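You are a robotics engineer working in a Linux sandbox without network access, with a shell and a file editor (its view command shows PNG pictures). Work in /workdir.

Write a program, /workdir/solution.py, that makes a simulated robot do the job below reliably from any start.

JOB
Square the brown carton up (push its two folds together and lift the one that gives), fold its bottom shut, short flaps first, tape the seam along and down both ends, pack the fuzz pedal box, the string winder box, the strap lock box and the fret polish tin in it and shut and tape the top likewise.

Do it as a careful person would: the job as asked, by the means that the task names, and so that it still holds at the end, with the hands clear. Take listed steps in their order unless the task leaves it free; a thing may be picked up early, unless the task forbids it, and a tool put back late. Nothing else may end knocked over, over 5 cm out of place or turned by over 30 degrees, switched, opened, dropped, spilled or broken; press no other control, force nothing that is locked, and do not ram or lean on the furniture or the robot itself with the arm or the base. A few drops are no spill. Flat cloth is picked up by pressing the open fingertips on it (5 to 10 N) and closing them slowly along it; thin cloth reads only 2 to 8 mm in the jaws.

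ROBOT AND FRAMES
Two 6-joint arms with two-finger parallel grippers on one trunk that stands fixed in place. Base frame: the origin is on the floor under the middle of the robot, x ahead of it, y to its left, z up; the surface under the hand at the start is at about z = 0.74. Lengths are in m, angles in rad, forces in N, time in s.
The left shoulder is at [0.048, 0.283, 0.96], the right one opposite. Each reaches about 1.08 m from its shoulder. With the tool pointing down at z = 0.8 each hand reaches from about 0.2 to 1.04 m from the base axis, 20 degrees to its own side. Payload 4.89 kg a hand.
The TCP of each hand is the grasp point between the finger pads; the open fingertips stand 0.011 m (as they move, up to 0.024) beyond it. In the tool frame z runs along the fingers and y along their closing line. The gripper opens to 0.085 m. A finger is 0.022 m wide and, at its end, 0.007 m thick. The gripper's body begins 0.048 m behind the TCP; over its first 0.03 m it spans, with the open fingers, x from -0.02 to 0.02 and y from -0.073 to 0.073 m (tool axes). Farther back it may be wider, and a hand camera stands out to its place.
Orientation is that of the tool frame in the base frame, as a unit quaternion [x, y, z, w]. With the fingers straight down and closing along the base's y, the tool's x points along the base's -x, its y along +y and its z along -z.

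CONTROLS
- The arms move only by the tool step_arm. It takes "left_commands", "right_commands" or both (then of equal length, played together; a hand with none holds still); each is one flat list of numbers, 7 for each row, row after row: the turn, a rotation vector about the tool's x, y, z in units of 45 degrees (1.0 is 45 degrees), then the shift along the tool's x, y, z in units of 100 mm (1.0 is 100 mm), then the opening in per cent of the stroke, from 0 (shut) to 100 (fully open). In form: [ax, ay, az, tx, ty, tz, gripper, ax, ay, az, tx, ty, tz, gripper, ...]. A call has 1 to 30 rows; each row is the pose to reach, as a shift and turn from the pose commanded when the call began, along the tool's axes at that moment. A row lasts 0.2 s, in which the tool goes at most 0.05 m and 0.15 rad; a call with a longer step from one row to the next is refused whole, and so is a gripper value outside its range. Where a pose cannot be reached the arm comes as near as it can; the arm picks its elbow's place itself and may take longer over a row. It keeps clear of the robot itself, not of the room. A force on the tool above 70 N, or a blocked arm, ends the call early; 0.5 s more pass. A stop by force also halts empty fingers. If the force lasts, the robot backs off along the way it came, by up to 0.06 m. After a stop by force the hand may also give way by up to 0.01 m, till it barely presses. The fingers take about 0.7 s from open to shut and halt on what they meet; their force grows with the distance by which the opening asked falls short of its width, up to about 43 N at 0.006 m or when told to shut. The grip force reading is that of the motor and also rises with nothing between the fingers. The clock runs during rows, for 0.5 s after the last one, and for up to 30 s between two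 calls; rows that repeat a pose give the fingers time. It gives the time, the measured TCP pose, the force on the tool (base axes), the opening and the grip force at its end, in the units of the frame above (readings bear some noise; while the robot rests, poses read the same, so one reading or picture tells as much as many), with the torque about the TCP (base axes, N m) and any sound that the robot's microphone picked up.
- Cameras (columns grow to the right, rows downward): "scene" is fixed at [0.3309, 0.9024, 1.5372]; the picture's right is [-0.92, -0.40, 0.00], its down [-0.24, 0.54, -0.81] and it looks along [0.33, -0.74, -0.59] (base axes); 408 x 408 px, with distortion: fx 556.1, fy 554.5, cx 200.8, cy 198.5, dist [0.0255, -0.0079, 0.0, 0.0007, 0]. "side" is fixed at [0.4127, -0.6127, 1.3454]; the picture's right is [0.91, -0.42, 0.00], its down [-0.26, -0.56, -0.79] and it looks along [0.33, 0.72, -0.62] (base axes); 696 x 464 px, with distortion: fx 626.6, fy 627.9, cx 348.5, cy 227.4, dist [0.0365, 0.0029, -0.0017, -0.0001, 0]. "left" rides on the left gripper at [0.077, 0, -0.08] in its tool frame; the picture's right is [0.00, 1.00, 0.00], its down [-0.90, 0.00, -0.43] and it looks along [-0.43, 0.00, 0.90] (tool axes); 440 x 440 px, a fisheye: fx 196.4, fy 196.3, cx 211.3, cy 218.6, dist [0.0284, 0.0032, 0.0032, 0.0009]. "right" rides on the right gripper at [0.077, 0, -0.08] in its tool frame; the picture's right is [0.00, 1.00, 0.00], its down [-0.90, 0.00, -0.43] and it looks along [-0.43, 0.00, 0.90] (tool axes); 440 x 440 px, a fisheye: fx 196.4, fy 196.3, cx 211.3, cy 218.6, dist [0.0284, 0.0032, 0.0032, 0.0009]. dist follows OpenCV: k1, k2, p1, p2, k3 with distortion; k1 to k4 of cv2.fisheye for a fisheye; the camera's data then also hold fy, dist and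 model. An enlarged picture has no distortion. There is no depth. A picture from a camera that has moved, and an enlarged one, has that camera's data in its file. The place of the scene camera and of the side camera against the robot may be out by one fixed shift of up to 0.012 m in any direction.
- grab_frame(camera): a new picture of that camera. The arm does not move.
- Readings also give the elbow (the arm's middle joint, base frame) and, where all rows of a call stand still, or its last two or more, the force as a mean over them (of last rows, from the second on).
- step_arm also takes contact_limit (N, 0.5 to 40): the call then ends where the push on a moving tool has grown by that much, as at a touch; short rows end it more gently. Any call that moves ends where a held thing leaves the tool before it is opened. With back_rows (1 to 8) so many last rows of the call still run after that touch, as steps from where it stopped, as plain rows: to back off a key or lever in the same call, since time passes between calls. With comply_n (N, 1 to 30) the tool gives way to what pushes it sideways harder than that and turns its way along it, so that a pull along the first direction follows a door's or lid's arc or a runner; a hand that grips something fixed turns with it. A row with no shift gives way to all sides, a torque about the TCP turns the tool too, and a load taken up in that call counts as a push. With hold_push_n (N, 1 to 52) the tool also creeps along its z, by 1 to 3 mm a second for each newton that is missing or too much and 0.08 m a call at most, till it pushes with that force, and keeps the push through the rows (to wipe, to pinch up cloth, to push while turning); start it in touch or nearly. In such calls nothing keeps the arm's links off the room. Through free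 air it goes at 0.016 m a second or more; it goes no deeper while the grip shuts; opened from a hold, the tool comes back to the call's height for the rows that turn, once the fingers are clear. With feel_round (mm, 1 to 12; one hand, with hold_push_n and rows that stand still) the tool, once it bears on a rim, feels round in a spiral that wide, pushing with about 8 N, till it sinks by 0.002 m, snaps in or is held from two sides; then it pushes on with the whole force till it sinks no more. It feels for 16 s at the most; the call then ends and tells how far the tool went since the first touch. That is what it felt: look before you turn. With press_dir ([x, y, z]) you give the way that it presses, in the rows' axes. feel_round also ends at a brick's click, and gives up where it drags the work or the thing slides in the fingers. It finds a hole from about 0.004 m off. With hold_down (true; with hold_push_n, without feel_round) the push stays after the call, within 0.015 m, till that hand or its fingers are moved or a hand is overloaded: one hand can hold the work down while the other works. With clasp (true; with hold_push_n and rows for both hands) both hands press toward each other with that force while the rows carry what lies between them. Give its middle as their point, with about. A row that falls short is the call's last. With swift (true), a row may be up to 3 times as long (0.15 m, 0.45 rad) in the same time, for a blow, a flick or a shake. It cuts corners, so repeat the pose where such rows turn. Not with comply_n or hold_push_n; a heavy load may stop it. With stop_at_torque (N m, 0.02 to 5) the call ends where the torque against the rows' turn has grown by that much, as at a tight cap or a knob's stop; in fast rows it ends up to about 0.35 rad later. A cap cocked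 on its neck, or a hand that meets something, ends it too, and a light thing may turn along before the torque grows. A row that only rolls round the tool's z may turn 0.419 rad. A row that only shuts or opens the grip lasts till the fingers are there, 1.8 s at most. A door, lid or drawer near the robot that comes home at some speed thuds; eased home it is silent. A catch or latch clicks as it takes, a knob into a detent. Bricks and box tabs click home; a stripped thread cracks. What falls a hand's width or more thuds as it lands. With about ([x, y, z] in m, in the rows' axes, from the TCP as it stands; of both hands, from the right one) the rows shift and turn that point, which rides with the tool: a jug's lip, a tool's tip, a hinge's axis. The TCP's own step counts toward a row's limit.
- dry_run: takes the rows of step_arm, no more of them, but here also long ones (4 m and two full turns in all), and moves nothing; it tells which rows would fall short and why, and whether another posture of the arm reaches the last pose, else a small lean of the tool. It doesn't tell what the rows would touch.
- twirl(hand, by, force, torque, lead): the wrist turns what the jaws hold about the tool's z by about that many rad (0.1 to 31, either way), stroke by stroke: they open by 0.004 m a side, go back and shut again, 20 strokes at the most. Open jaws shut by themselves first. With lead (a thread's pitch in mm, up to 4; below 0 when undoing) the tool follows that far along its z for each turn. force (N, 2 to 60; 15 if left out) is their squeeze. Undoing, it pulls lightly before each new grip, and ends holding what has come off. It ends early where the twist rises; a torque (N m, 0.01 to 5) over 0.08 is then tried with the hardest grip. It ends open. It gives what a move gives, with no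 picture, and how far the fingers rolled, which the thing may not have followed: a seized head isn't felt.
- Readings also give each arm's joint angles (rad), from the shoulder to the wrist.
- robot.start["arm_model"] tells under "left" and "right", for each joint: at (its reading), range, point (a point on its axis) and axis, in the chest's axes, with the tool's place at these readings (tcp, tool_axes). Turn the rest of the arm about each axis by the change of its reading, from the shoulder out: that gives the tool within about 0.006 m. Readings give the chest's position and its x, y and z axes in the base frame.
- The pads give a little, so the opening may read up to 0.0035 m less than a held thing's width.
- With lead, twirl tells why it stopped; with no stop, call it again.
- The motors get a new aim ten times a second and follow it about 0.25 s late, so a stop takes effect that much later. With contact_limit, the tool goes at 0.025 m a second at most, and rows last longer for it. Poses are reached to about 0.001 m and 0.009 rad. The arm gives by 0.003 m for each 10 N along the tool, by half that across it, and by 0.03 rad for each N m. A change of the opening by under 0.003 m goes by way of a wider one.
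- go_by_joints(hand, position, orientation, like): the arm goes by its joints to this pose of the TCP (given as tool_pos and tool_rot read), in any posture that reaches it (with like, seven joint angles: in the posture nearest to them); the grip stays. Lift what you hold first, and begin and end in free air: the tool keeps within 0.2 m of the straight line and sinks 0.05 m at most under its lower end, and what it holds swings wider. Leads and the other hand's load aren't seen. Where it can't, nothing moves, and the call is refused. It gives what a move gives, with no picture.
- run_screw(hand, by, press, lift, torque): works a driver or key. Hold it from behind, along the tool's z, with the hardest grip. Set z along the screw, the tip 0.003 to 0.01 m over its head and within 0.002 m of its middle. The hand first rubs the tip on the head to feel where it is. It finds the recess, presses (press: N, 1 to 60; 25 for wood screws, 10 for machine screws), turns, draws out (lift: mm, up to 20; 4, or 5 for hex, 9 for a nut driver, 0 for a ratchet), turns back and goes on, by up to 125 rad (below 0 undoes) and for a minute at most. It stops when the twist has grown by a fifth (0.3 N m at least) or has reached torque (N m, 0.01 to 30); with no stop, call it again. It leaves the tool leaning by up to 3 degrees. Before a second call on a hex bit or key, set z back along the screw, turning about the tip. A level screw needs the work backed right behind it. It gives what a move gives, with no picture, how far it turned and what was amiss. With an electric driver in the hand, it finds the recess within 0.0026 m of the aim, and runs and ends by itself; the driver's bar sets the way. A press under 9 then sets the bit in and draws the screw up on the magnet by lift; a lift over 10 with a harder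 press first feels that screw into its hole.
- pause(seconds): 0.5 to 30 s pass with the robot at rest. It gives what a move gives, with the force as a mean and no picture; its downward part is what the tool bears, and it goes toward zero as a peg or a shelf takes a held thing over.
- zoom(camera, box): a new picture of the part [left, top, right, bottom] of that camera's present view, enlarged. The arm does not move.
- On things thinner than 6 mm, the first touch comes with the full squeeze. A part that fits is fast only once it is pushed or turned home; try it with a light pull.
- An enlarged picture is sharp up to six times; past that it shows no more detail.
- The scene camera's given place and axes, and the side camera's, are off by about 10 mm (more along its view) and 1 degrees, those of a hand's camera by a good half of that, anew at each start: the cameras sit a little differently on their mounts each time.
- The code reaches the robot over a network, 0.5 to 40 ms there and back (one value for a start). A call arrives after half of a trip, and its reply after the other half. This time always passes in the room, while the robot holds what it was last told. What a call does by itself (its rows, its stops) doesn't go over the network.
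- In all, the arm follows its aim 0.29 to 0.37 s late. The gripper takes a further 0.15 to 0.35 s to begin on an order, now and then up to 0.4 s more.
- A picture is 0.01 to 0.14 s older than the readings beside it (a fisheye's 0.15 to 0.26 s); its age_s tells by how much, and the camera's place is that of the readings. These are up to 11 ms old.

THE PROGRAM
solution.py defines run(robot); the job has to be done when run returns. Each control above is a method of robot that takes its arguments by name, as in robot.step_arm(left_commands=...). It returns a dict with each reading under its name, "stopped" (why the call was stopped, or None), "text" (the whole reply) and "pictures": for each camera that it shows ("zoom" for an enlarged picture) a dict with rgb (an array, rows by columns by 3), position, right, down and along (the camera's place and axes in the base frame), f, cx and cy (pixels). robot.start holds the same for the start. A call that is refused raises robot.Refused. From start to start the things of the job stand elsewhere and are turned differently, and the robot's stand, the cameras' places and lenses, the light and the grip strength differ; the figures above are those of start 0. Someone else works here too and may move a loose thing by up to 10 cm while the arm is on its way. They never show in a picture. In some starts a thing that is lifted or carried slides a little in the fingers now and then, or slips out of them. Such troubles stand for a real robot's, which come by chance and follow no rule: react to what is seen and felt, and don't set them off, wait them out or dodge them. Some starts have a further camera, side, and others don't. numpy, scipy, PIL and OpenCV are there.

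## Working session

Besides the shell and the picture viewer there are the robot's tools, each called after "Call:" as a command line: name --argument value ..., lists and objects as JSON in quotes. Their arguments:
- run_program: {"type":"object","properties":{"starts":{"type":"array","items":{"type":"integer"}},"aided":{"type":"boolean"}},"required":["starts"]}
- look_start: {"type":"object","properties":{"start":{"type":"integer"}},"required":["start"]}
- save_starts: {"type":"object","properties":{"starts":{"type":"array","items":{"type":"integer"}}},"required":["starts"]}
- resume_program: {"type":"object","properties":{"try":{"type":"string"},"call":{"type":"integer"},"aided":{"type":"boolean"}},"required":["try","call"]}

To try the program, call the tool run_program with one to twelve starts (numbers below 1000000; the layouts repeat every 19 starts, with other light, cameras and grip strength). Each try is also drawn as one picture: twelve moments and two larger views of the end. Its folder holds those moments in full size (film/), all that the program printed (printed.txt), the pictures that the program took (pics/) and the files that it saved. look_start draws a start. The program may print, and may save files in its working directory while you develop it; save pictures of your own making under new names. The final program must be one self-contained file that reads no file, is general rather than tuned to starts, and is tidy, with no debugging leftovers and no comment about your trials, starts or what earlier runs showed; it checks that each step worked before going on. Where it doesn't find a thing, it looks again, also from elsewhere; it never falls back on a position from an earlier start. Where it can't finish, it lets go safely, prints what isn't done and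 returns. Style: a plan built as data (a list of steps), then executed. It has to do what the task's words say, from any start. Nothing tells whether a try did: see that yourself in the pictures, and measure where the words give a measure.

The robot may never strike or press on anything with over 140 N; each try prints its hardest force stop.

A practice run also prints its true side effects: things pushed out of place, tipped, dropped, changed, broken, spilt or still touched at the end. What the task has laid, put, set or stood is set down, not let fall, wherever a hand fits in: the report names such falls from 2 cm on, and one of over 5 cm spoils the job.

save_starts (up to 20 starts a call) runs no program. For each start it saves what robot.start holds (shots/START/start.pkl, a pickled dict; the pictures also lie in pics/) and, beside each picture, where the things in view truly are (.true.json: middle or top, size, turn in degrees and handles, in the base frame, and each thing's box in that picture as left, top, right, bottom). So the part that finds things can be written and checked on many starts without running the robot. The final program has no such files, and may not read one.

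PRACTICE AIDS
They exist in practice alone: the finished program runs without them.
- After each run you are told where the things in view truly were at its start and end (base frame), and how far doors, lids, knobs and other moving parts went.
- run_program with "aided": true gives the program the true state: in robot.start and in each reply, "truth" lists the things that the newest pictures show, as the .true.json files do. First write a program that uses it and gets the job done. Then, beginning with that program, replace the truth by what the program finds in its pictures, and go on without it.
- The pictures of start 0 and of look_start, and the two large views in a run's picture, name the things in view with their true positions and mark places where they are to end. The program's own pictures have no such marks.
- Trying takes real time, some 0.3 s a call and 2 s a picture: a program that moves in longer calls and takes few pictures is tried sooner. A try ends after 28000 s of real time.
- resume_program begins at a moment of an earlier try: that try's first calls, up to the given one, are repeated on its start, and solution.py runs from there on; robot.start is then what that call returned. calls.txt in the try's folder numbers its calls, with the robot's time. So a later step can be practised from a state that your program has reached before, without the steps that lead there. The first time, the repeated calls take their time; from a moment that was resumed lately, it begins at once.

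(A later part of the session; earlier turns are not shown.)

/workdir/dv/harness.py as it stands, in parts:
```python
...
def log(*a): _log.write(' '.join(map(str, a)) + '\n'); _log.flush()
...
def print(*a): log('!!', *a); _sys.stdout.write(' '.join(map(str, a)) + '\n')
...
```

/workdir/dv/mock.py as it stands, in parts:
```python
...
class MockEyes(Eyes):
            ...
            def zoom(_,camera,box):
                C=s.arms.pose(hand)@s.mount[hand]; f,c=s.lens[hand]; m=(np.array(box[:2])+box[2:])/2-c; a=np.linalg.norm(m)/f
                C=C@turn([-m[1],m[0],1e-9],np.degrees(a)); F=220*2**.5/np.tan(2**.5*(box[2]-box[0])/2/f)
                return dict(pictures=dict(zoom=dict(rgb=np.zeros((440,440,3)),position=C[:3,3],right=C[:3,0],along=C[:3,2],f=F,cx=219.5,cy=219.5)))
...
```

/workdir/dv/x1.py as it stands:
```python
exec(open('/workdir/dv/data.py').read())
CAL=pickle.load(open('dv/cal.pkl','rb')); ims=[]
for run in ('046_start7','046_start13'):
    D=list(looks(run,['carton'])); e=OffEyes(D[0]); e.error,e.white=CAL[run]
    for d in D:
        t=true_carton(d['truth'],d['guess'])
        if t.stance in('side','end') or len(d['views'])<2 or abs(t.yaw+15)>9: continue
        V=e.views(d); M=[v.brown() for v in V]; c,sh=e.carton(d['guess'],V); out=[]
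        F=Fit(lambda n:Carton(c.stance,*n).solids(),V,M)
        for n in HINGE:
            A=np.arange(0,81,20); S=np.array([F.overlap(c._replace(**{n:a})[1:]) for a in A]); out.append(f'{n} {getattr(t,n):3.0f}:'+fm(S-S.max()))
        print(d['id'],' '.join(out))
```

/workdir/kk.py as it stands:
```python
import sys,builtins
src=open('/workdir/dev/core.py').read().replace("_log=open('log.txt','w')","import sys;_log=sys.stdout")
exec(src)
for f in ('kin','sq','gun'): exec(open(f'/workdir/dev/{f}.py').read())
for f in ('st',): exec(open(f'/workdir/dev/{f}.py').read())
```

View /workdir/runs/063_start390/film.png

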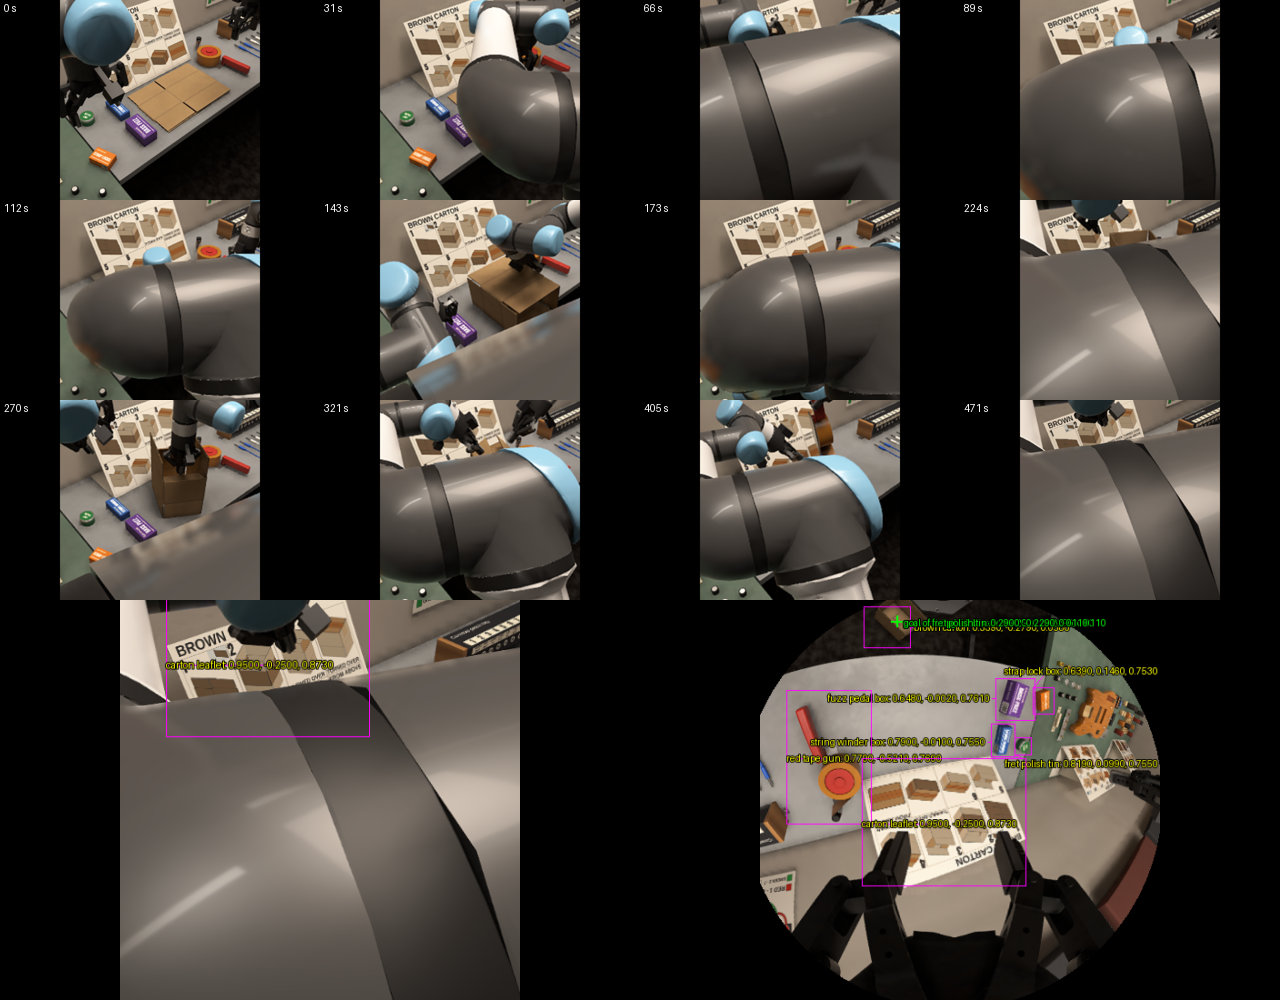

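```bash
cd /workdir; cat dv/harness.py; awk '/== 11/,/== 12/' runs/063_start390/log.txt | head -90
```

```text
# ================================================================ development only
import pickle as _pk, base64 as _b64, sys as _sys, traceback as _tb, time as _time
from scipy.optimize import least_squares as _lsq
DEBUG = True
PEEK = (14, 29)
np.set_printoptions(precision=3, suppress=True, linewidth=200)
_log = open('log.txt', 'w')
def log(*a): _log.write(' '.join(map(str, a)) + '\n'); _log.flush()
def fm(v, n=0): return '(' + ','.join(f'{x:.{n}f}' for x in np.ravel(v)) + ')'
def fc(c): return f'{c.stance} {c.x*1000:.0f},{c.y*1000:.0f} y{c.yaw:.1f} s{c.skew:.1f} f{fm(c[5:])}'
def _line():
    f = _sys._getframe(); out = []
    while f:
        if f.f_code.co_filename == _line.__code__.co_filename and JOB0 <= f.f_lineno <= JOB1 and f.f_code.co_name not in ('go', 'look_at', 'bring_over'):
            out.append(f'{f.f_code.co_name[:6]}:{f.f_lineno-JOB0+1}')
        f = f.f_back
    return out[0] if out else ''
_SKIP = ('time', 'tool_pos', 'tool_rot', 'ft_force', 'ft_torque', 'finger_gap', 'gripper_force', 'joint angles', 'elbow', 'chest position', 'chest axes', 'mean force', 'stops so far')
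class Spy:
    def __init__(s, robot, n):
        s.r = robot; s.n = n; s.start = robot.start; s.Refused = robot.Refused; s.truths = []; s.shots = []
    def __getattr__(s, name):
        f = getattr(s.r, name)
        def call(**kw):
            o = f(**kw); s.n += 1
            if name in ('zoom', 'grab_frame'):
                s.truths.append(o.get('truth')); s.shots.append(s.n)
            else:
                m = ''
                for h in HANDS:
                    if h + '_commands' in kw or name != 'step_arm':
                        F = o.get(h + '_mean force', o[h + '_ft_force'])
                        m += f" {h[0]}{fm(np.array(o[h+'_tool_pos'])*1000)} F{fm(F,1)} g{o[h+'_finger_gap']*1000:.0f}"
                log(f"[{s.n}] {_line()}{m}")
                for ln in o['text'].split('\n'):
                    if ln and ln.split(':')[0].replace('left_', '').replace('right_', '') not in _SKIP and 'joints allow' not in ln and 'still pressing' not in ln:
                        log('    >>', 'touch' if 'changed by as much as was asked' in ln else ln[:260])
            return o
        return call
def merged(truths):
    out = {}
    for tr in truths:
        for t in tr or []: out[t['name']] = t
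    return out
def true_carton(tr, g):
    walls = [t['centre'] for n, t in tr.items() if n == 'brown carton' or n.endswith(' wall')]
    flaps = [t for n, t in tr.items() if n.endswith(' flap')]
    if not walls: return None
    names = list(HINGE)
    def pts(c): return np.array([c.wall(n)[:3, 3] for n in names] + [at(c.wall(n), [0, 0, e * HINGE[n]]) for e in (1, -1) for n in names])
    P = np.array(walls + [t['pivot'] for t in flaps]); best = None
    for dyaw, dx, dy in [(0, 0, 0)] + list(product((-25, 0, 25), (-.04, .04), (-.04, .04))):
        c = g._replace(yaw=g.yaw + dyaw, x=g.x + dx, y=g.y + dy)
        for _ in range(3):
            D = np.linalg.norm(pts(c)[None] - P[:, None], axis=2); D[:len(walls), 4:] = 9; D[len(walls):, :4] = 9; k = D.argmin(1)
            mk = lambda v: g._replace(x=v[0], y=v[1], yaw=v[2], skew=v[3])
            r = _lsq(lambda v: np.r_[(pts(mk(v))[k] - P).ravel(), (v[3] - g.skew) * 1e-5], [c.x, c.y, c.yaw, c.skew], x_scale=[.01, .01, 5, 5]); c = mk(r.x)
        if best is None or r.cost < best[0]: best = (r.cost, c, k)
        if r.cost < 2e-5: break
    cost, c, k = best; low = {}
    for t, j in zip(flaps, k[len(walls):]):
        if j < 8: c = c._replace(**{names[j - 4]: t['now']})
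        else: low[names[j - 8][0]] = t['now']
    true_carton.note = f'rms{np.sqrt(2*cost/len(P))*1000:.1f} tilt{tr["brown carton"]["tilt"] if "brown carton" in tr else "?"} low{low}'
    return c
def true_gun(tr):
    t = tr.get('red tape gun')
    return t and shift(t['handles'][0]) @ turn(Z, t['yaw'])
def true_item(tr, i):
    t = tr.get(i.name)
    return t and on_bench(*t['centre'][:2], t['yaw'])
def note(*a): log('     ', *a)
def print(*a): log('!!', *a); _sys.stdout.write(' '.join(map(str, a)) + '\n')
_picture = Eyes.picture
_views = []
def _spy_picture(s, hand, *a):
    zoom = []; robot = s.arms.robot; f = robot.zoom
    robot.zoom = lambda **k: zoom.append(f(**k)) or zoom[0]
    v = _picture(s, hand, *a); del robot.zoom
    _views.append(dict(hand=hand, rgb=zoom[0]['pictures']['zoom']['rgb'], given=v.given, tool=v.tool, f=v.f, centre=v.centre)); return v
Eyes.picture = _spy_picture
def keep(job, kind, **d):
    spy = job.arms.robot; e = job.eyes
    d.update(kind=kind, truth=merged(spy.truths), views=list(_views), mount=e.mount, error=dict(e.error), white=dict(e.white), lit=dict(e.lit), carton=job.carton)
    _pk.dump({k: tuple(v) if isinstance(v, tuple) else v for k, v in d.items()}, open(f'look_{spy.n:03d}.pkl', 'wb'))
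    spy.truths = []; _views.clear(); return d['truth']
def dT(A, B, per=360):
    if A is None: return 'NONE'
    if B is None: return fm(A[:2, 3] * 1e3) + f' y{yaw_of(A):.0f}'
    return f'{fm(A[:2,3]*1e3)} y{yaw_of(A):.0f} err{fm((A[:2,3]-B[:2,3])*1e3,1)} {wrap(yaw_of(A)-yaw_of(B),per):+.1f}'
def seen_carton(job, share, c, kind='carton'):
    tr = keep(job, kind, guess=job.carton, seen=c); t = true_carton(tr, c); m = ''
    if t: m = f' err({(c.x-t.x)*1e3:+.1f},{(c.y-t.y)*1e3:+.1f}) y{c.yaw-t.yaw:+.1f} s{c.skew-t.skew:+.1f} true f{fm(t[5:])} {true_carton.note[:14]}'
    log(f'   SEEN {share:.2f}', fc(c), m)
def seen_bench(job):
    job.arms.robot.truths.append(job.arms.robot.start.get('truth')); tr = keep(job, 'bench')
    log('   SEEN bench', job.edge, job.carton and fc(job.carton), 'gun', dT(job.gun, true_gun(tr)), *[i.name[:5] + dT(job.items.get(i.name) and job.items[i.name].pose, true_item(tr, i), 180) for i in ITEMS])
def seen_gun(job, G): log('   SEEN gun', dT(G, true_gun(keep(job, 'gun', guess=job.gun))))
def seen_item(job, i, T, kind='item'):
    tr = keep(job, kind, guess=job.items[i.name].pose, item=i); t = tr.get(i.name)
    log('   SEEN', kind, i.name[:6], 'ON SIDE' if T and T.size[1] < T.size[2] else '', dT(T and T.pose, true_item(tr, i), 180), f"z{t['centre'][2]} t{t['tilt']}" if t else '')
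_carry_out = carry_out
def carry_out(job, *entry):
    k = _PLAN.index(entry); spy = job.arms.robot
    log(f'== {k} {entry[0]} ({_time.time()-T0:.0f} s)')
    _carry_out(job, *entry)
    if k in PEEK:
        t = job.carton.wall('near')[:3, 3]
        job.go(right=job.eyes.facing(t, t + [-0.2, -0.06, 0.17])); job.eyes.picture('right', [t], 0.14); keep(job, 'peek', guess=job.carton); job.go(right=job.lookout('right'))
    d = {a: b for a, b in job.__dict__.items() if a not in ('arms', 'eyes', 'views') and not isinstance(b, View)}
    d['carton'] = tuple(d['carton']); d.update({k: {n: tuple(i) for n, i in d[k].items()} for k in ('items', 'packed')})
    _pk.dump(dict(job=d, arms={a: getattr(job.arms, a) for a in ('aim', 'grip', 'holding')}, eyes={a: b for a, b in job.eyes.__dict__.items() if a != 'arms'}, n=spy.n, step=k + 1), open(f'state_{k+1:02d}.pkl', 'wb'))
_run, _Job, _PLAN, T0 = run, Job, list(PLAN), _time.time()
def run(robot):
    global Job
    st = _pk.loads(_b64.b64decode(STATE)) if STATE else None
    spy = Spy(robot, st['n'] if st else 0); PLAN[:] = _PLAN[st['step'] if st else 0:LAST + 1]
    if st:
        job = _Job.__new__(_Job); job.__dict__.update(dict(gun_home=None, grasp=GUN_GRASP, handle=None), **st['job']); job.arms = Arms(spy); job.arms.__dict__.update(st['arms']); job.views = []
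        job.eyes = Eyes.__new__(Eyes); job.eyes.__dict__.update(st['eyes']); job.eyes.arms = job.arms
        job.carton = Carton(*job.carton); job.__dict__.update({k: {n: Item(*T) if isinstance(T, tuple) else i._replace(pose=T) for i in ITEMS for n, T in st['job'].get(k, {}).items() if n == i.name} for k in ('items', 'packed')})
        Job = lambda robot: job
    try: _run(spy)
    except Exception: log('CRASH', _tb.format_exc()[-900:])
    log(f'== end ({_time.time()-T0:.0f} s)')
def true_grasp(job):
    spy = job.arms.robot; t = merged(spy.truths).get('red tape gun'); spy.truths = []
    if not t: return ''
    p = at(inv(job.arms.pose('right') @ inv(GUN_GRASP)), [t['handles'][0], t['centre']]); d = p[1] - p[0]
    return f"true handle{fm(p[0]*1e3)} sag {-np.degrees(np.arctan2(d[2], d[0])):.1f}"
== 11 tape the bottom (418 s)
[112] tape:451 l(651,-187,1011) F(0.2,-0.1,-0.1) g58
[113] tape:452 l(649,-187,939) F(1.5,-0.9,7.9) g59
[114] tape:453 l(649,-187,934) F(1.2,-0.5,20.5) g62
[115] carry_:394 r(721,-407,1003) F(-1.6,-0.1,-3.8) g22
[116] carry_:395 r(751,-392,1071) F(0.4,0.1,-4.4) g22
      sag 2.8 true handle(4,-0,1) sag 2.4
[118] tape:456 r(805,-272,1070) F(0.3,0.4,-4.2) g22
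[119] tape:457 r(790,-266,1071) F(-0.7,-0.3,-4.2) g22
    >> touch
      settle (-2.4,-0.0,-0.0)
[120] roll:432 r(785,-264,1071) F(5.1,-2.7,-2.8) g22
      roller (115.9,-0.8,-49.8)
[121] roll:432 r(779,-260,1107) F(3.4,-2.2,-4.5) g22
    >> heard: rip
      roller (114.2,-0.9,-13.3)
[122] tape:464 r(755,-247,1131) F(5.5,-2.5,-1.4) g23
    >> heard: rip, rip
[123] roll:432 r(754,-246,1128) F(5.7,-2.5,0.6) g23
      roller (100.8,-0.0,10.4)
[124] roll:432 r(761,-250,1126) F(6.9,-2.6,-0.2) g31
      roller (62.7,0.1,4.5)
[125] roll:432 r(733,-234,1121) F(3.7,-2.0,2.5) g37
      roller (10.5,-1.3,1.1)
      settle (-0.0,-0.0,-10.9)
[126] tape:472 l(643,-187,941) F(0.3,1.0,-0.5) g58
    >> heard: snap
    >> stopped in row 4 (left hand): the held thing left the tool; the commanded pose is now the measured one
[127] tape:472 l(640,-187,970) F(0.1,0.0,0.7) g58
    >> heard: thud
[128] tape:472 l(640,-187,970) F(-0.1,0.2,0.2) g58
[129] tape:473 l(734,-156,951) F(-0.1,-0.1,0.0) g0
[130] tape:474 l(734,-157,938) F(0.3,-0.4,0.4) g0
[131] tape:475 l(734,-157,860) F(0.1,0.0,-0.0) g0
!! tape the bottom: the left hand found nothing firm to press on
[132] let_go:82 r(731,-233,1198) F(0.1,0.0,-3.5) g22
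[133] carry_:394 r(620,-454,880) F(-0.1,0.1,-3.9) g22
[134] carry_:394 r(602,-545,812) F(0.4,-0.9,-4.3) g22
[135] carry_:395 r(693,-545,802) F(0.7,-0.0,-4.4) g22
[136] put_gu:400 r(695,-546,768) F(-0.2,-0.3,-1.7) g22
    >> touch
[137] put_gu:401 r(695,-545,768) F(-0.2,-0.0,-0.2) g60
[138] put_gu:403 r(643,-550,814) F(-0.2,0.1,0.0) g60
[139] let_go:91 l(741,-130,873) F(-0.8,0.2,-0.9) g0 r(614,-553,840) F(0.2,0.7,0.2) g60
[140] let_go:93 l(679,-56,1040) F(0.0,0.2,-0.1) g0 r(682,-378,1132) F(-0.0,0.0,0.1) g60
[141] let_go:93 l(679,-56,1040) F(0.2,-0.2,0.2) g0 r(682,-378,1132) F(-0.1,0.1,0.2) g60
[142] inspec:68 l(680,-55,1134) F(0.0,0.2,-0.0) g0
   SEEN 0.00 flaps 1144,-217 y-28.3 s2.4 f(88,88,63,44)  err(+891.0,+7.2) y-175.6 s+0.0 true f(88,88,63,44) rms803.5 tilt9
[144] inspec:68 l(603,-93,1219) F(-0.2,0.1,0.1) g0
   SEEN 0.25 flaps 1170,-157 y-28.7 s2.1 f(88,88,63,44)  err(+829.8,+20.0) y-117.8 s+0.0 true f(88,88,63,44) rms803.5 tilt9
[146] inspec:68 l(711,4,1240) F(0.1,0.2,0.2) g0
   SEEN 0.05 flaps 971,-349 y-51.1 s-27.4 f(88,88,93,104)  err(+625.2,-171.1) y-136.8 s+0.0 true f(88,88,93,104) rms803.5 tilt9
!! Stopped at 'tape the bottom': the carton is not to be seen as it should be.
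!! Not done: tape the bottom; have the tape gun back in its place after the bottom; tip the carton on its end; tip it on its bottom; find the things to pack; slide the carton toward them; pack the fuzz pedal box; make room beside the fuzz pedal box; pack the string winder box; pack the strap lock box; make room beside the strap lock box; pack the fret polish tin; turn the carton for taping its top; fold the far short flap of the top; fold the near short flap of the top; fold the long flaps of the top; take the tape gun for the top; tape the top; have the tape gun back in its place after the top.
[148] let_go:91 l(706,18,1276) F(-0.3,-0.2,-0.7) g0 r(671,-394,1167) F(0.2,-0.6,0.2) g60
[149] let_go:93 l(679,-58,1135) F(0.2,-0.1,-0.0) g0 r(678,-379,1134) F(-0.0,0.0,-0.2) g60
== end (646 s)
```

```bash
cd /workdir; cat /tmp/x1.py; cat mk; cat geo.py | head -80
```

```text
def _tr(job, tag):
    tr = merged([job.arms.reply.get('truth')]); c = true_carton(tr, job.carton)
    note(tag, c and fc(c), true_carton.note[:14] if c else '')
def _ride(self, hand, name, end, attitudes, hold, by_edge=True):
    crease, first = self.carton.crease(name), min(getattr(self.carton, name), 2) if by_edge else -20
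    ways = [[riding(crease, a, attitude(a), hold, by_edge) for a in np.linspace(first, end, 17)] for attitude in attitudes]
    note([round(float(min(slack(hand, T) for T in [backed(w[0], 0.02)] + w)), 3) for w in ways])
    above, *way = easiest(hand, [[backed(way[0], 0.02)] + way for way in ways])
    self.go(**{hand: above}, grips={hand: 0})
    if by_edge:
        self.arms.touch(hand, backed(way[0], -0.006))
    _tr(self, 'touch')
    if name != 'far': return self.arms.must(**{hand: way}, speed=0.04, rest=2)
    for k, T in enumerate(way):
        self.arms.must(**{hand: T}, speed=0.04); _tr(self, k)
_Job.ride = _ride
#!/usr/bin/env python3
"""mk [LAST [RUN STEP]]: build a development solution.py; mk final: the plain one"""
import sys,glob,pickle,base64,os,py_compile
os.chdir('/workdir'); a=sys.argv[1:]
parts=[open(f'src/{f}.py').read() for f in('a_base','b_model','c_eyes','d_job')]; s=''.join(parts)
if a[:1]==['final']: s=''.join(l for l in s.splitlines(True) if 'if DEBUG:' not in l)
else:
    j0=''.join(parts[:3]).count('\n')+1; state=''
    if len(a)>1:
        d=glob.glob(f'runs/{a[1]}*')[0]; raw=open(f'{d}/state_{int(a[2]):02d}.pkl','rb').read(); state=base64.b64encode(raw).decode()
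        print('resume',os.path.basename(d),'call',pickle.loads(raw)['n'])
    s+=open('dv/harness.py').read()+f"JOB0,JOB1={j0},{j0+parts[3].count(chr(10))}\nLAST={a[0] if a else 99}\nSTATE='{state}'\n"
    if os.environ.get('X'): s+=open(os.environ['X']).read()
open('solution.py','w').write(s); py_compile.compile('solution.py',doraise=True)
from kk import *
def boxpts(lo,hi,st=0.006):
    ax=[np.linspace(a,b,max(2,int(np.ceil((b-a)/st))+1)) for a,b in zip(lo,hi)]
    P=np.stack(np.meshgrid(*ax,indexing='ij'),-1).reshape(-1,3)
    return P[((np.abs(P-lo)<1e-9)|(np.abs(P-hi)<1e-9)).any(1)]
def segpts(a,b,hx,r,st=0.006):
    out=[]
    for s in np.linspace(0,1,max(2,int(np.hypot(a[0]-b[0],a[1]-b[1])/st)+1)):
        y,z=a[0]*(1-s)+b[0]*s,a[1]*(1-s)+b[1]*s
        for x in np.linspace(-hx,hx,5):
            for t in np.arange(6)*np.pi/3: out.append([x,y+r*np.cos(t),z+r*np.sin(t)])
    return np.array(out)
def cyl(a,b,r,st=0.012):
    a=np.array(a,float);b=np.array(b,float);u=unit(b-a);v=unit(np.cross(u,[.3,.5,.81]));w=np.cross(u,v)
    t=np.linspace(0,2*np.pi,max(8,int(2*np.pi*r/st)),endpoint=False)
    ring=np.outer(np.cos(t),v)+np.outer(np.sin(t),w)
    return np.vstack([a+(b-a)*s+ring*r for s in np.linspace(0,1,int(np.linalg.norm(b-a)/st)+2)]+[e+ring*r*k for e in(a,b) for k in(.3,.65)])
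from functools import lru_cache
SPH=np.random.default_rng(0).normal(size=(150,3)); SPH/=np.linalg.norm(SPH,axis=1,keepdims=True)
@lru_cache(None)
def hand(g):
    h=g*0.000425; t=tip(g); parts={}
    pad=np.vstack([boxpts(np.array([-.011,h,t-.0375]),np.array([.011,h+.007,t]),.004),boxpts(np.array([-.011,h+.007,t-.0375]),np.array([.011,h+.0115,t-.007]),.005)])
    k=(h+.021+.003*g/100,t-.05); o=(np.interp(g,[0,50,100],[.057,.063,.064]),np.interp(g,[0,50,100],[-.070,-.081,-.094]))
    f2=segpts((h+.008,t-.042),k,.0135,.006); f3=segpts(k,o,.0135,.006); f5=segpts(o,(.035,-.085),.0135,.006)
    f4=segpts((h+.008,t-.055),(.013,-.083),.018,.006)
    m=lambda P:np.vstack([P,P*[1,-1,1]])
    parts['pad']=m(pad); parts['link']=m(np.vstack([f2,f3,f4,f5,segpts((.015,-.056),(.034,-.085),.018,.008)]))
    parts['body']=cyl([0,0,-.101],[0,0,-.19],.037,.009)
    parts['plug']=boxpts(np.array([-.053,-.017,-.117]),np.array([-.031,.017,-.082]),.008)
    c=boxpts(np.array([-.0125,-.0125,-.0125]),np.array([.0125,.0125,.0125]),.008)@rot(Y,-25.4).T+[.079,0,-.097]
    parts['cam']=np.vstack([c,cyl([.036,0,-.119],[.07,0,-.103],.004,.006)])
    return parts
def body(h,T,g,arm=True):
    parts={k:at(T,v) for k,v in hand(int(round(g))).items()}
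    if arm:
        q,_,p=ik(h,T); zt=T[:3,2]; n=unit(p['w1']-p['w2']); e=unit(p['w3']-p['w2'])
        parts['w3']=cyl(p['w3']-zt*.058,p['w3']+zt*.06,.04,.02)
        parts['w2']=cyl(p['w2']-e*.058,p['w2']+e*.06,.04,.02)
        parts['w1']=cyl(p['w1']+n*.058,p['w2'],.04,.02)
        parts['fore']=cyl(p['elbow'],p['w1'],.045,.03)
        parts['knob']=p['w1']+.07*SPH
    return parts
def box(T,lo,hi):
    lo=np.array(lo,float);hi=np.array(hi,float); return (T@shift((lo+hi)/2),np.abs(hi-lo)/2)
def sdf(B,P):
    d=np.abs(at(inv(B[0]),P))-B[1]
    return np.linalg.norm(np.maximum(d,0),axis=1)+np.minimum(d.max(1),0)
def tube(C,th,bot=(0,0,0,0),top=(0,0,0,0)):
    """lying frame: x along the tube, front wall on z=0; flaps front,right,back,left"""
    u=np.array([0,-np.cos(rad(th)),np.sin(rad(th))])*.137
    A=np.array([0,.0985,.0015]);B=np.array([0,-.0985,.0015]); out={}
    for n,a,b,fb,ft in zip(('front','right','back','left'),(A,B,B+u,A+u),(B,B+u,A+u,A),bot,top):
        y=unit(a-b); F=C@pose((a+b)/2,np.column_stack([X,y,np.cross(X,y)])); L=np.linalg.norm(a-b)/2
        out[n]=box(F,[-.0505,-L,-.0015],[.0505,L,.0015])
        out[n+'B']=box(F@about([-.0505,0,0],Y,fb),[-.1205,-L+.003,-.0015],[-.0505,L-.003,.0015])
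        out[n+'T']=box(F@about([.0505,0,0],Y,-ft),[.1205,-L+.003,-.0015],[.0505,L-.003,.0015])
    return out
def room(dx=0,dy=0):
    R=shift(dx,dy,0)
    return dict(bench=box(R,[.6,-1.2,.70],[1.15,.295,.74]),green=box(R,[.24,.295,.7],[1.15,1,.745]),bits=box(R,[.52,.34,.7],[1.15,1,.765]),
      card=box(R@about([.905,0,.74],Y,30),[.905,-.31,.74],[.93,.12,1.06]))
def clear(parts,obs,lim=0.02,skip=()):
    r=[]
    for k,P in parts.items():
        for n,B in obs.items():
            if (k,n) in skip: continue
            d=sdf(B,P).min()
            if d<lim: r.append((d,k,n))
    return sorted(r)
def show(r,n=4): return ' '.join(f'{k}/{o}:{d*1000:.0f}' for d,k,o in r[:n])
def between(A,B,lim=.05):
    from scipy.spatial import cKDTree
    r=[]
    for k,P in A.items():
        t=cKDTree(P)
        for n,Q in B.items():
            d=t.query(Q)[0].min()
            if d<lim: r.append((d,k,n))
    return sorted(r)
```

```bash
cd /workdir; cat > dv/corner.py <<'E'
import glob,re,sys
for d in sorted(sum((glob.glob(f'runs/{p}*') for p in sys.argv[1:]),[])):
    try: L=open(d+'/log.txt').read().split('\n')
    except: continue
    for i,l in enumerate(L):
        if l.strip().startswith('sag'):
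            seg=[]; 
            for m in L[i+1:i+24]:
                if re.match(r'\[\d+\] .* l\(',m): break
                seg.append(m)
            s=' '.join(seg)
            F=re.findall(r'F(\([^)]*\)) g(\d+)',s); R=re.findall(r'roller (\([^)]*\))',s); S=re.findall(r'settle (\([^)]*\))',s)
            print(d[5:],l.strip().replace('true handle','h'),'|',' '.join(f[0] for f in F[3:7]),'g'+F[-1][1] if F else '','|',' '.join(R[1:4]),[x for x in S])
E
python3 dv/corner.py 063 058 055 054 053 052 2>&1 | cut -c1-260; grep -n "def gunpts" -A25 geo.py
```

```text
054_start21 sag (-24,50) (7,8) 2.9 h(2,0,2) sag 4.5 | (4.1,-1.8,-4.7) (1.3,-0.5,2.8) (1.8,-0.4,3.9) (1.6,-0.1,5.8) g23 | (111.6,-0.6,-13.7) (92.3,-0.2,13.4) (50.1,-0.9,14.4) ['(1.6,0.0,0.0)', '(0.0,0.0,2.6)']
055_start22 sag (-16,54) (-0,-11) -2.2 h(2,1,-1) sag 0.1 | (3.3,-1.4,-4.6) (0.7,-0.5,2.6) (0.8,-0.2,3.5) (1.4,0.5,4.5) g22 | (113.1,-1.0,-13.1) (91.5,-0.2,13.7) (50.5,-0.9,14.4) ['(1.3,0.0,0.0)', '(0.0,0.0,2.6)']
055_start22 sag (-11,58) (-0,-13) -2.7 h(5,-0,1) sag -0.6 | (4.3,-0.8,-4.4) (1.7,-0.5,5.7) (1.1,-0.6,4.4) (0.9,-0.2,5.2) g22 | (113.9,-1.8,-13.3) (91.2,-0.8,15.8) (51.3,-1.9,16.4) ['(0.0,0.0,0.0)', '(0.0,0.0,4.6)']
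055_start26 sag (-17,42) (0,-14) -2.7 h(2,0,2) sag 0.7 | (4.2,-1.5,-4.6) (1.1,-0.6,2.8) (1.6,-0.4,3.6) (0.9,0.4,4.1) g22 | (114.9,-0.4,-13.3) (94.7,-0.7,12.9) (53.0,-0.5,13.2) ['(-0.9,-0.0,-0.0)', '(0.0,0.0,1.4)']
055_start26 sag (-17,44) (0,-18) -3.5 h(3,-1,1) sag 0.1 | (4.8,-0.8,-4.4) (0.8,-0.1,4.4) (1.0,-0.5,3.9) (1.2,0.2,4.2) g22 | (114.4,-0.6,-14.1) (91.1,0.1,13.5) (51.0,0.1,14.1) ['(-1.0,-0.0,-0.0)', '(0.0,0.0,2.3)']
055_start30 sag (1,42) (-7,-10) -3.3 h(2,-0,0) sag 0.6 | (3.8,-1.5,-4.7) (0.7,0.3,2.1) (0.7,-0.1,4.1) (0.2,-0.9,3.4) g22 | (113.1,-1.7,-12.6) (90.5,0.5,12.8) (50.1,-0.1,13.4) ['(0.4,0.0,0.0)', '(0.0,0.0,1.4)']
055_start30 sag (-7,42) (2,-9) -1.4 h(3,0,-0) sag -0.2 | (4.6,-0.6,-4.1) (0.8,0.1,3.3) (1.0,-0.2,4.3) (0.6,0.2,4.1) g22 | (114.0,0.1,-13.1) (93.2,-0.4,14.3) (50.3,0.3,14.7) ['(-0.7,-0.0,-0.0)', '(0.0,0.0,3.0)']
055_start42 sag (-30,60) (2,3) 0.9 h(-1,1,0) sag 1.2 | (4.1,-1.9,-4.2) (-0.0,-0.2,-3.5) (-0.6,0.3,4.5) (0.6,0.0,5.1) g22 | (113.8,-0.2,-12.5) (88.6,0.5,9.8) (50.8,0.7,10.2) ['(-0.8,-0.0,-0.0)', '(-0.0,-0.0,-1.7)']
055_start42 sag (-26,58) (4,3) 1.3 h(1,0,1) sag 1.4 | (4.3,-1.0,-5.0) (0.7,-0.1,1.5) (0.7,0.0,4.0) (0.7,0.7,4.4) g22 | (114.9,-0.0,-13.6) (92.0,-0.1,11.9) (50.1,-0.7,12.3) ['(-1.1,-0.0,-0.0)', '(0.0,0.0,0.4)']
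055_start44 sag (-12,51) (-1,-19) -3.8 h(1,-0,-1) sag 0.3 | (3.9,-1.6,-4.2) (1.1,-0.3,2.5) (1.0,0.0,4.1) (1.3,-0.1,5.3) g22 | (114.2,-1.0,-13.5) (92.3,-1.3,12.1) (52.0,-1.9,12.5) ['(-0.6,-0.0,-0.0)', '(0.0,0.0,0.9)']
055_start44 sag (-11,52) (-0,-18) -3.5 h(1,-0,0) sag 0.4 | (4.1,-0.5,-4.7) (0.6,-0.1,2.5) (0.8,-0.5,4.6) (0.9,0.4,4.1) g22 | (113.7,1.0,-14.2) (91.8,-0.0,11.9) (51.5,-0.7,12.5) ['(0.4,0.0,0.0)', '(0.0,0.0,0.5)']
055_start46 sag (-23,49) (5,-5) -0.1 h(4,0,2) sag 3.0 | (4.2,-1.9,-4.5) (3.1,-1.6,1.4) (2.8,-1.2,3.3) (0.9,0.0,3.3) g22 | (114.0,-0.2,-13.1) (97.6,-0.1,14.3) (52.6,0.8,14.9) ['(-2.1,-0.0,-0.0)', '(0.0,0.0,3.0)']
055_start46 sag (-28,47) (10,1) 2.2 h(2,-0,0) sag 4.7 | (3.9,-1.8,-4.5) (0.5,-0.2,2.7) (0.7,-0.4,4.7) (0.0,-0.1,4.1) g22 | (114.5,0.0,-13.0) (93.1,0.2,13.5) (51.9,0.5,14.2) ['(-0.6,-0.0,-0.0)', '(0.0,0.0,2.0)']
055_start46 sag (-21,48) (1,-5) -0.8 h(2,0,2) sag 0.5 | (3.6,-1.6,-4.5) (0.8,-0.2,2.5) (0.5,-0.4,4.3) (1.1,-0.6,4.3) g22 | (113.5,0.3,-13.1) (91.9,-1.2,13.9) (51.3,1.2,14.0) ['(-1.2,-0.0,-0.0)', '(0.0,0.0,2.1)']
055_start48 sag (-8,49) (-0,-13) -2.6 h(1,0,2) sag 0.4 | (3.9,-2.4,-4.3) (0.9,-0.8,2.9) (1.2,-0.4,3.8) (1.3,-1.3,4.5) g22 | (115.1,-0.6,-13.3) (92.2,-1.7,12.5) (53.0,-0.2,12.6) ['(0.2,0.0,0.0)', '(0.0,0.0,0.8)']
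055_start48 sag (-9,49) (1,-13) -2.3 h(2,-1,2) sag 1.0 | (4.2,-1.4,-4.7) (1.3,-0.3,4.0) (0.8,-0.1,4.0) (1.5,0.4,5.6) g22 | (114.8,-1.7,-13.6) (92.6,-0.4,13.5) (52.2,-1.4,13.6) ['(-0.6,-0.0,-0.0)', '(0.0,0.0,1.7)']
055_start51 sag (-22,45) (1,-12) -2.3 h(2,1,0) sag 0.9 | (4.3,-1.4,-4.5) (0.8,-0.1,2.6) (1.0,-0.1,3.7) (1.3,-0.5,4.5) g22 | (114.4,0.1,-12.4) (92.6,-0.2,13.0) (50.4,-0.1,13.3) ['(-1.3,-0.0,-0.0)', '(0.0,0.0,1.6)']
055_start51 sag (-22,44) (-1,-14) -2.9 h(2,0,-1) sag 0.1 | (4.0,-1.0,-4.0) (0.8,-0.2,3.2) (0.6,0.0,4.2) (1.0,-0.6,4.8) g22 | (113.8,2.0,-13.4) (92.3,1.6,13.5) (51.7,0.6,13.9) ['(-1.6,-0.0,-0.0)', '(0.0,0.0,2.1)']
055_start52 sag (-19,53) (-0,-15) -3.0 h(3,0,1) sag -0.1 | (4.6,-1.9,-4.4) (1.5,-0.1,3.9) (1.3,-0.1,4.5) (0.5,-0.6,4.2) g22 | (113.9,-2.8,-13.7) (93.1,-0.5,15.0) (51.6,-1.4,15.5) ['(-0.5,-0.0,-0.0)', '(0.0,0.0,3.6)']
055_start52 sag (-24,52) (-1,-15) -3.0 h(1,-0,-0) sag -0.2 | (4.6,-0.6,-4.4) (0.5,-0.0,2.6) (0.8,-0.1,4.5) (1.1,-0.3,4.4) g22 | (112.8,-0.1,-13.5) (90.6,-1.5,11.8) (48.8,-0.8,12.5) ['(1.2,0.0,0.0)', '(0.0,0.0,0.5)']
058_start202 sag 0.8 h(2,0,0) sag 0.8 | (3.5,-1.6,-4.2) (0.9,-0.6,3.2) (1.2,-0.3,4.0) (1.3,-0.7,4.6) g22 | (113.8,-1.8,-14.7) (91.9,0.4,13.2) (51.3,-0.8,13.6) ['(-0.8,-0.0,-0.0)', '(0.0,0.0,1.7)']
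063_start381 sag 2.8 h(1,1,1) sag 2.6 | (3.8,-1.7,-4.2) (0.7,-0.2,2.4) (0.8,-0.4,3.9) (1.1,0.2,4.8) g22 | (114.8,-2.2,-13.7) (92.3,-1.0,13.0) (50.0,-1.3,13.4) ['(0.7,0.0,0.0)', '(0.0,0.0,1.3)']
063_start381 sag 2.7 h(1,-0,1) sag 2.7 | (4.6,-1.1,-3.6) (1.1,-0.4,2.5) (1.0,-0.2,3.7) (1.4,0.0,3.8) g22 | (114.2,-0.2,-13.4) (93.1,0.3,12.9) (51.7,-0.1,13.4) ['(-0.1,-0.0,-0.0)', '(0.0,0.0,1.2)']
063_start383 sag 1.9 h(3,0,-1) sag 2.7 | (4.2,-1.6,-4.5) (1.3,-0.2,2.9) (1.1,-0.3,4.2) (2.0,-1.1,6.0) g22 | (113.2,0.1,-13.2) (92.3,2.7,14.4) (51.2,2.2,15.2) ['(-0.2,-0.0,-0.0)', '(0.0,0.0,3.5)']
063_start383 sag -0.1 h(2,0,-1) sag 0.2 | (4.7,-0.9,-4.4) (0.9,0.2,2.8) (0.8,-0.2,4.8) (1.0,0.2,4.4) g22 | (112.7,-0.9,-13.5) (91.1,-1.9,13.3) (50.1,-2.2,14.0) ['(-0.0,-0.0,-0.0)', '(0.0,0.0,2.2)']
063_start384 sag 1.5 h(1,-0,2) sag 1.8 | (3.7,-1.9,-4.4) (0.6,-0.1,2.5) (1.2,0.0,4.2) (2.1,0.3,4.0) g22 | (114.3,-1.1,-13.8) (93.1,0.0,12.4) (51.8,-0.2,12.5) ['(0.6,0.0,0.0)', '(0.0,0.0,0.7)']
063_start384 sag 0.9 h(3,1,1) sag 1.0 | (3.7,-1.3,-4.5) (0.8,-0.3,3.3) (0.7,-0.3,4.0) (2.0,0.1,4.7) g22 | (113.6,0.6,-12.8) (91.6,-0.9,14.3) (51.4,0.4,14.9) ['(-0.6,-0.0,-0.0)', '(0.0,0.0,2.7)']
063_start386 sag 2.7 h(6,1,1) sag 3.3 | (3.7,-1.6,-4.4) (2.3,-1.3,4.8) (1.1,-0.4,5.5) (1.3,-0.6,5.2) g22 | (115.0,-2.0,-14.0) (94.4,-2.7,16.1) (52.7,-1.5,16.9) ['(-1.3,-0.0,-0.0)', '(0.0,0.0,5.1)']
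063_start386 sag 1.3 h(3,0,-1) sag 1.2 | (4.4,-0.8,-4.8) (1.1,-0.1,4.1) (0.7,-0.2,4.4) (1.6,-0.2,6.2) g22 | (114.3,-1.6,-12.9) (92.5,-1.2,14.3) (51.2,-2.0,14.9) ['(-0.6,-0.0,-0.0)', '(0.0,0.0,3.3)']
063_start387 sag 0.0 h(2,-0,0) sag 0.2 | (3.4,-1.8,-4.2) (1.0,-0.2,3.2) (1.1,-0.2,4.0) (1.3,-0.3,5.3) g22 | (113.6,-1.8,-14.2) (93.0,-0.7,13.4) (51.5,-1.8,14.2) ['(-0.1,-0.0,-0.0)', '(0.0,0.0,2.5)']
063_start387 sag 0.1 h(2,0,1) sag 0.5 | (4.5,-0.8,-4.6) (0.4,0.1,2.4) (0.6,-0.1,4.0) (0.8,-0.3,4.5) g22 | (113.3,-1.1,-13.2) (92.4,-1.4,13.6) (50.0,-1.3,13.8) ['(-0.0,-0.0,-0.0)', '(0.0,0.0,2.0)']
063_start390 sag 2.8 h(4,-0,1) sag 2.4 | (3.4,-2.2,-4.5) (5.5,-2.5,-1.4) (5.7,-2.5,0.6) (6.9,-2.6,-0.2) g37 | (114.2,-0.9,-13.3) (100.8,-0.0,10.4) (62.7,0.1,4.5) ['(-2.4,-0.0,-0.0)', '(-0.0,-0.0,-10.9)']
063_start392 sag -0.3 h(2,1,1) sag 0.3 | (3.7,-2.0,-4.6) (0.5,-0.3,1.1) (0.9,0.2,3.6) (1.0,-0.3,5.3) g22 | (113.6,-3.7,-11.8) (91.4,-2.2,13.4) (51.1,-3.0,13.8) ['(-1.2,-0.0,-0.0)', '(0.0,0.0,2.1)']
063_start392 sag 0.0 h(0,0,2) sag 0.3 | (4.2,-1.8,-3.9) (0.9,-0.4,3.4) (0.8,-0.5,4.2) (0.8,0.4,2.7) g22 | (115.1,-0.1,-14.2) (92.7,0.5,12.2) (51.4,0.4,12.4) ['(-1.4,-0.0,-0.0)', '(0.0,0.0,0.6)']
063_start393 sag 2.7 h(0,0,1) sag 2.7 | (4.2,-1.0,-4.4) (0.7,-0.0,2.4) (1.0,-0.2,4.5) (0.9,-0.3,5.9) g22 | (114.6,-2.6,-13.5) (94.3,-1.5,12.1) (52.2,-2.1,12.4) ['(-0.3,-0.0,-0.0)', '(0.0,0.0,0.6)']
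063_start393 sag 2.0 h(1,0,2) sag 3.0 | (4.3,-0.9,-4.1) (0.9,-0.1,2.3) (0.7,-0.1,4.0) (0.8,0.5,5.5) g22 | (114.8,1.1,-11.9) (91.2,0.5,12.6) (50.5,-0.6,12.9) ['(-0.6,-0.0,-0.0)', '(0.0,0.0,1.0)']
063_start397 sag 1.9 h(3,0,1) sag 2.1 | (3.8,-1.9,-4.7) (0.7,-0.3,2.9) (0.7,-0.4,4.2) (0.7,-0.4,3.8) g22 | (114.4,-0.2,-12.7) (93.0,-0.8,13.7) (52.4,-0.4,14.2) ['(-1.5,-0.0,-0.0)', '(0.0,0.0,2.0)']
063_start397 sag 1.9 h(2,-0,2) sag 2.2 | (3.6,-1.5,-4.6) (1.0,-0.8,3.2) (0.8,-0.5,4.6) (2.0,-0.9,6.3) g22 | (113.9,-0.7,-12.9) (93.2,0.3,13.7) (52.4,1.0,13.9) ['(-0.5,-0.0,-0.0)', '(0.0,0.0,2.0)']
92:def gunpts():
93-    return dict(handle=boxpts(np.array([-.06,-.011,-.016]),np.array([.075,.011,.016]),.008),roll=cyl([.134,.0245,-.025],[.134,.0245,.029],.055,.008),
94-      roller=cyl([.235,-.0335,-.027],[.235,-.0335,.027],.012,.006),plate=np.array([[x,y,-.029] for x in np.linspace(.075,.23,14) for y in np.linspace(np.interp(x,[.075,.23],[-.02,-.04]),np.interp(x,[.075,.15,.23],[.04,.045,-.028]),5)]))
95-def gunbody(G): return {k:at(G,v) for k,v in gunpts().items()}
96-OFF=[(0,0),(.1,-.05),(0,-.15),(0,-.05),(-.05,-.05),(.05,-.1),(-.05,0),(0,-.1),(-.05,-.15),(0,-.2),(.1,-.1),(.05,-.2),(.05,0)]
97-def worst(h,f,offs=OFF):
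98-    """f(room shift)->list of poses; the worst reach, joint margin (joint), sin q5"""
99-    M=np.array([margin(h,T) for o in offs for T in f(shift(*o,0))]); i=M[:,1].argmin()
100-    return f'{M[:,0].min():+.3f} j{int(M[i,2])}:{M[i,1]:+.2f} s{M[:,3].min():.2f}'
```

```bash
cd /workdir; sed -n 118,128p runs/063_start390/calls.txt | cut -c1-200; cat > solution.py <<'E'
import cv2
def run(robot):
    r=robot.start
    print({k:v for k,v in r.items() if k not in('text','pictures','truth','arm_model')})
    for cam in ('left','right','scene','side'):
        try:
            o=robot.grab_frame(camera=cam)
        except Exception as e:
            print(cam,e); continue
        if cam=='left':
            for t in o.get('truth',[]):
                if 'flap' in t['name'] or 'gun' in t['name'] or 'tape' in t['name']: print({k:v for k,v in t.items() if k!='box'})
            robot.zoom(camera='left',box=[110,110,330,330])
        if cam=='right':
            robot.zoom(camera='right',box=[110,220,330,439])
E
```

```text
118 374.9 s step_arm
119 377.4 s step_arm
120 380.1 s step_arm
121 384.4 s step_arm
122 389.0 s step_arm
123 390.5 s step_arm
124 392.2 s step_arm
125 395.3 s step_arm
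126 396.7 s step_arm
127 397.8 s step_arm
128 398.7 s step_arm
```

Call:
resume_program --try "063_start390" --call 123 --aided true

```text
start 390: the program ran to its end; ended at 391 s after 6 calls; force stops 0; side effects: gear carton back bottom is still touched; gear carton front bottom is still touched; carton gun is still touched; picture: runs/064_start390/film.png
truly, at the start (base frame, m): brown carton middle [0.713, -0.18, 0.742], turned -90.0 degrees; fuzz pedal box middle [0.65, -0.01, 0.761], turned 0.0 degrees; brown carton inside top [0.668, -0.18, 0.813], turned -90.0 degrees; string winder box middle [0.79, -0.01, 0.755], turned 0.0 degrees; strap lock box middle [0.639, 0.146, 0.753], turned -157.0 degrees; fret polish tin middle [0.819, 0.099, 0.755], turned 24.0 degrees; brown carton back bottom flap middle [0.627, -0.32, 0.751], turned to 0.0 degrees (shut 90.0, open 0.0); brown carton right bottom flap middle [0.631, -0.35, 0.744], turned to -0.0 degrees (shut 90.0, open 0.0); bass knob middle [0.546, 0.205, 0.749], turned -90.0 degrees; bridge saddle middle [0.49, 0.205, 0.749], turned -90.0 degrees; bridge thumb nut middle [0.546, 0.26, 0.75], turned -90.0 degrees; bridge saddle middle [0.49, 0.26, 0.749], turned -90.0 degrees; brown carton back wall middle [0.713, -0.32, 0.751], turned to 178.0 degrees (shut 90.0, open 0.0); bass knob middle [0.602, 0.26, 0.749], turned -90.0 degrees; brown carton right wall middle [0.713, -0.35, 0.744], turned to 2.0 degrees (shut 90.0, open 0.0); bridge thumb nut middle [0.546, 0.315, 0.75], turned -90.0 degrees
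truly, at the end (base frame, m): brown carton middle [0.667, -0.279, 0.861], turned -28.0 degrees; fuzz pedal box middle [0.65, -0.01, 0.761], turned 0.0 degrees; brown carton inside top [0.701, -0.216, 0.906], turned -28.0 degrees; string winder box middle [0.79, -0.01, 0.755], turned 0.0 degrees; strap lock box middle [0.639, 0.146, 0.753], turned -157.0 degrees; fret polish tin middle [0.819, 0.099, 0.755], turned 24.0 degrees; brown carton left bottom flap middle [0.645, -0.188, 0.908], turned to 90.0 degrees (shut 90.0, open 0.0); brown carton front bottom flap middle [0.684, -0.248, 0.912], turned to 90.3 degrees (shut 90.0, open 0.0); brown carton back bottom flap middle [0.723, -0.187, 0.912], turned to 90.3 degrees (shut 90.0, open 0.0); brown carton left wall middle [0.614, -0.169, 0.861], turned to 87.4 degrees (shut 90.0, open 0.0); red tape gun middle [0.793, -0.268, 1.068], turned -34.0 degrees; brown carton back wall middle [0.74, -0.156, 0.861], turned to 92.6 degrees (shut 90.0, open 0.0); brown carton right bottom flap middle [0.763, -0.247, 0.908], turned to 90.0 degrees (shut 90.0, open 0.0); brown carton left top flap middle [0.614, -0.169, 0.779], turned to -0.0 degrees (shut 90.0, open 0.0); brown carton right wall middle [0.794, -0.265, 0.861], turned to 87.4 degrees (shut 90.0, open 0.0); brown carton front top flap middle [0.668, -0.278, 0.775], turned to 1.9 degrees (shut 90.0, open 0.0)
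truly, parts that move: brown carton back bottom flap turns from 90 (shut) to 0 (open) degrees: 0 at the start, -1.4 to 90.4 on the way, 90.3 at the end; brown carton right bottom flap turns from 90 (shut) to 0 (open) degrees: -0 at the start, -0 to 113.7 on the way, 90 at the end; brown carton back wall turns from 90 (shut) to 0 (open) degrees: 178 at the start, 46.6 to 178 on the way, 92.6 at the end; brown carton right wall turns from 90 (shut) to 0 (open) degrees: 2 at the start, 2 to 133.4 on the way, 87.4 at the end; brown carton back top flap turns from 90 (shut) to 0 (open) degrees: 0 at the start, -0.1 to 2.2 on the way, 2 at the end; brown carton front bottom flap turns from 90 (shut) to 0 (open) degrees: 0 at the start, 0 to 90.3 on the way, 90.3 at the end; brown carton left wall turns from 90 (shut) to 0 (open) degrees: 2 at the start, 2 to 133.4 on the way, 87.4 at the end; brown carton left top flap turns from 90 (shut) to 0 (open) degrees: 0 at the start, 0 to 0 on the way, -0 at the end
34], 'left_tool_rot': [0.233, 0.923, -0.075, 0.298], 'left_ft_force': [0.8, 0.2, 23.7], 'left_mean force': [0.15, 0.39, 23.85], 'left_still pressing with': 24, 'left_ft_torque': [0.04, -0.06, 0.0], 'left_finger_gap': 0.0624, 'left_gripper_force': 6.8, 'left_joint angles': [0.672, 0.731, 0.0, 1.388, 2.737, 1.676, 0.143], 'left_elbow': [0.277, 0.2368, 1.2759], 'right_tool_pos': [0.7544, -0.2465, 1.128], 'right_tool_rot': [0.756, 0.523, 0.391, -0.039], 'right_ft_force': [5.3, -2.8, 1.6], 'right_mean force': [5.47, -2.52, 0.33], 'right_ft_torque': [-0.52, -1.15, -0.06], 'right_finger_gap': 0.023, 'right_gripper_force': 22.6, 'right_joint angles': [-0.133, 0.234, 0.0, 1.689, 2.534, 1.004, 1.981], 'right_elbow': [0.1586, -0.4287, 1.3693], "right joints allow a turn about the tool's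 z of": [1.047, -4.887], 'chest position': [-0.0003, -0.0, 0.9601], 'chest axes': [[1.0, 0.0, 0.0004], [0.0, 1.0, -0.0001], [-0.0004, 0.0001, 1.0]]}
{'name': 'brown carton left bottom flap', 'centre': [0.645, -0.188, 0.908], 'handles': [[0.679, -0.182, 0.908]], 'moves': 'turns', 'axis': [0.51, 0.86, 0.0], 'pivot': [0.614, -0.169, 0.908], 'now': 90.0, 'shut_open': [90.0, 0.0]}
{'name': 'brown carton front bottom flap', 'centre': [0.684, -0.248, 0.912], 'handles': [[0.668, -0.209, 0.912]], 'moves': 'turns', 'axis': [-0.88, 0.47, 0.0], 'pivot': [0.667, -0.279, 0.912], 'now': 90.3, 'shut_open': [90.0, 0.0]}
{'name': 'brown carton back bottom flap', 'centre': [0.723, -0.187, 0.912], 'handles': [[0.739, -0.226, 0.912]], 'moves': 'turns', 'axis': [0.88, -0.47, 0.0], 'pivot': [0.74, -0.156, 0.912], 'now': 90.3, 'shut_open': [90.0, 0.0]}
{'name': 'red tape gun', 'centre': [0.793, -0.268, 1.068], 'size': [0.307, 0.125, 0.058], 'yaw': -34.0, 'tilt': 87, 'foot_top_z': [0.901, 1.235], 'handles': [[0.748, -0.241, 1.147]]}
{'name': 'brown carton right bottom flap', 'centre': [0.763, -0.247, 0.908], 'handles': [[0.728, -0.253, 0.908]], 'moves': 'turns', 'axis': [-0.51, -0.86, 0.0], 'pivot': [0.793, -0.265, 0.908], 'now': 90.0, 'shut_open': [90.0, 0.0]}
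{'name': 'brown carton left top flap', 'centre': [0.614, -0.169, 0.779], 'handles': [[0.614, -0.169, 0.752]], 'moves': 'turns', 'axis': [-0.51, -0.86, 0.0], 'pivot': [0.614, -0.169, 0.815], 'now': -0.0, 'shut_open': [90.0, 0.0]}
{'name': 'brown carton front top flap', 'centre': [0.668, -0.278, 0.775], 'handles': [[0.668, -0.278, 0.748]], 'moves': 'turns', 'axis': [0.88, -0.47, 0.0], 'pivot': [0.667, -0.279, 0.811], 'now': 1.9, 'shut_open': [90.0, 0.0]}
```

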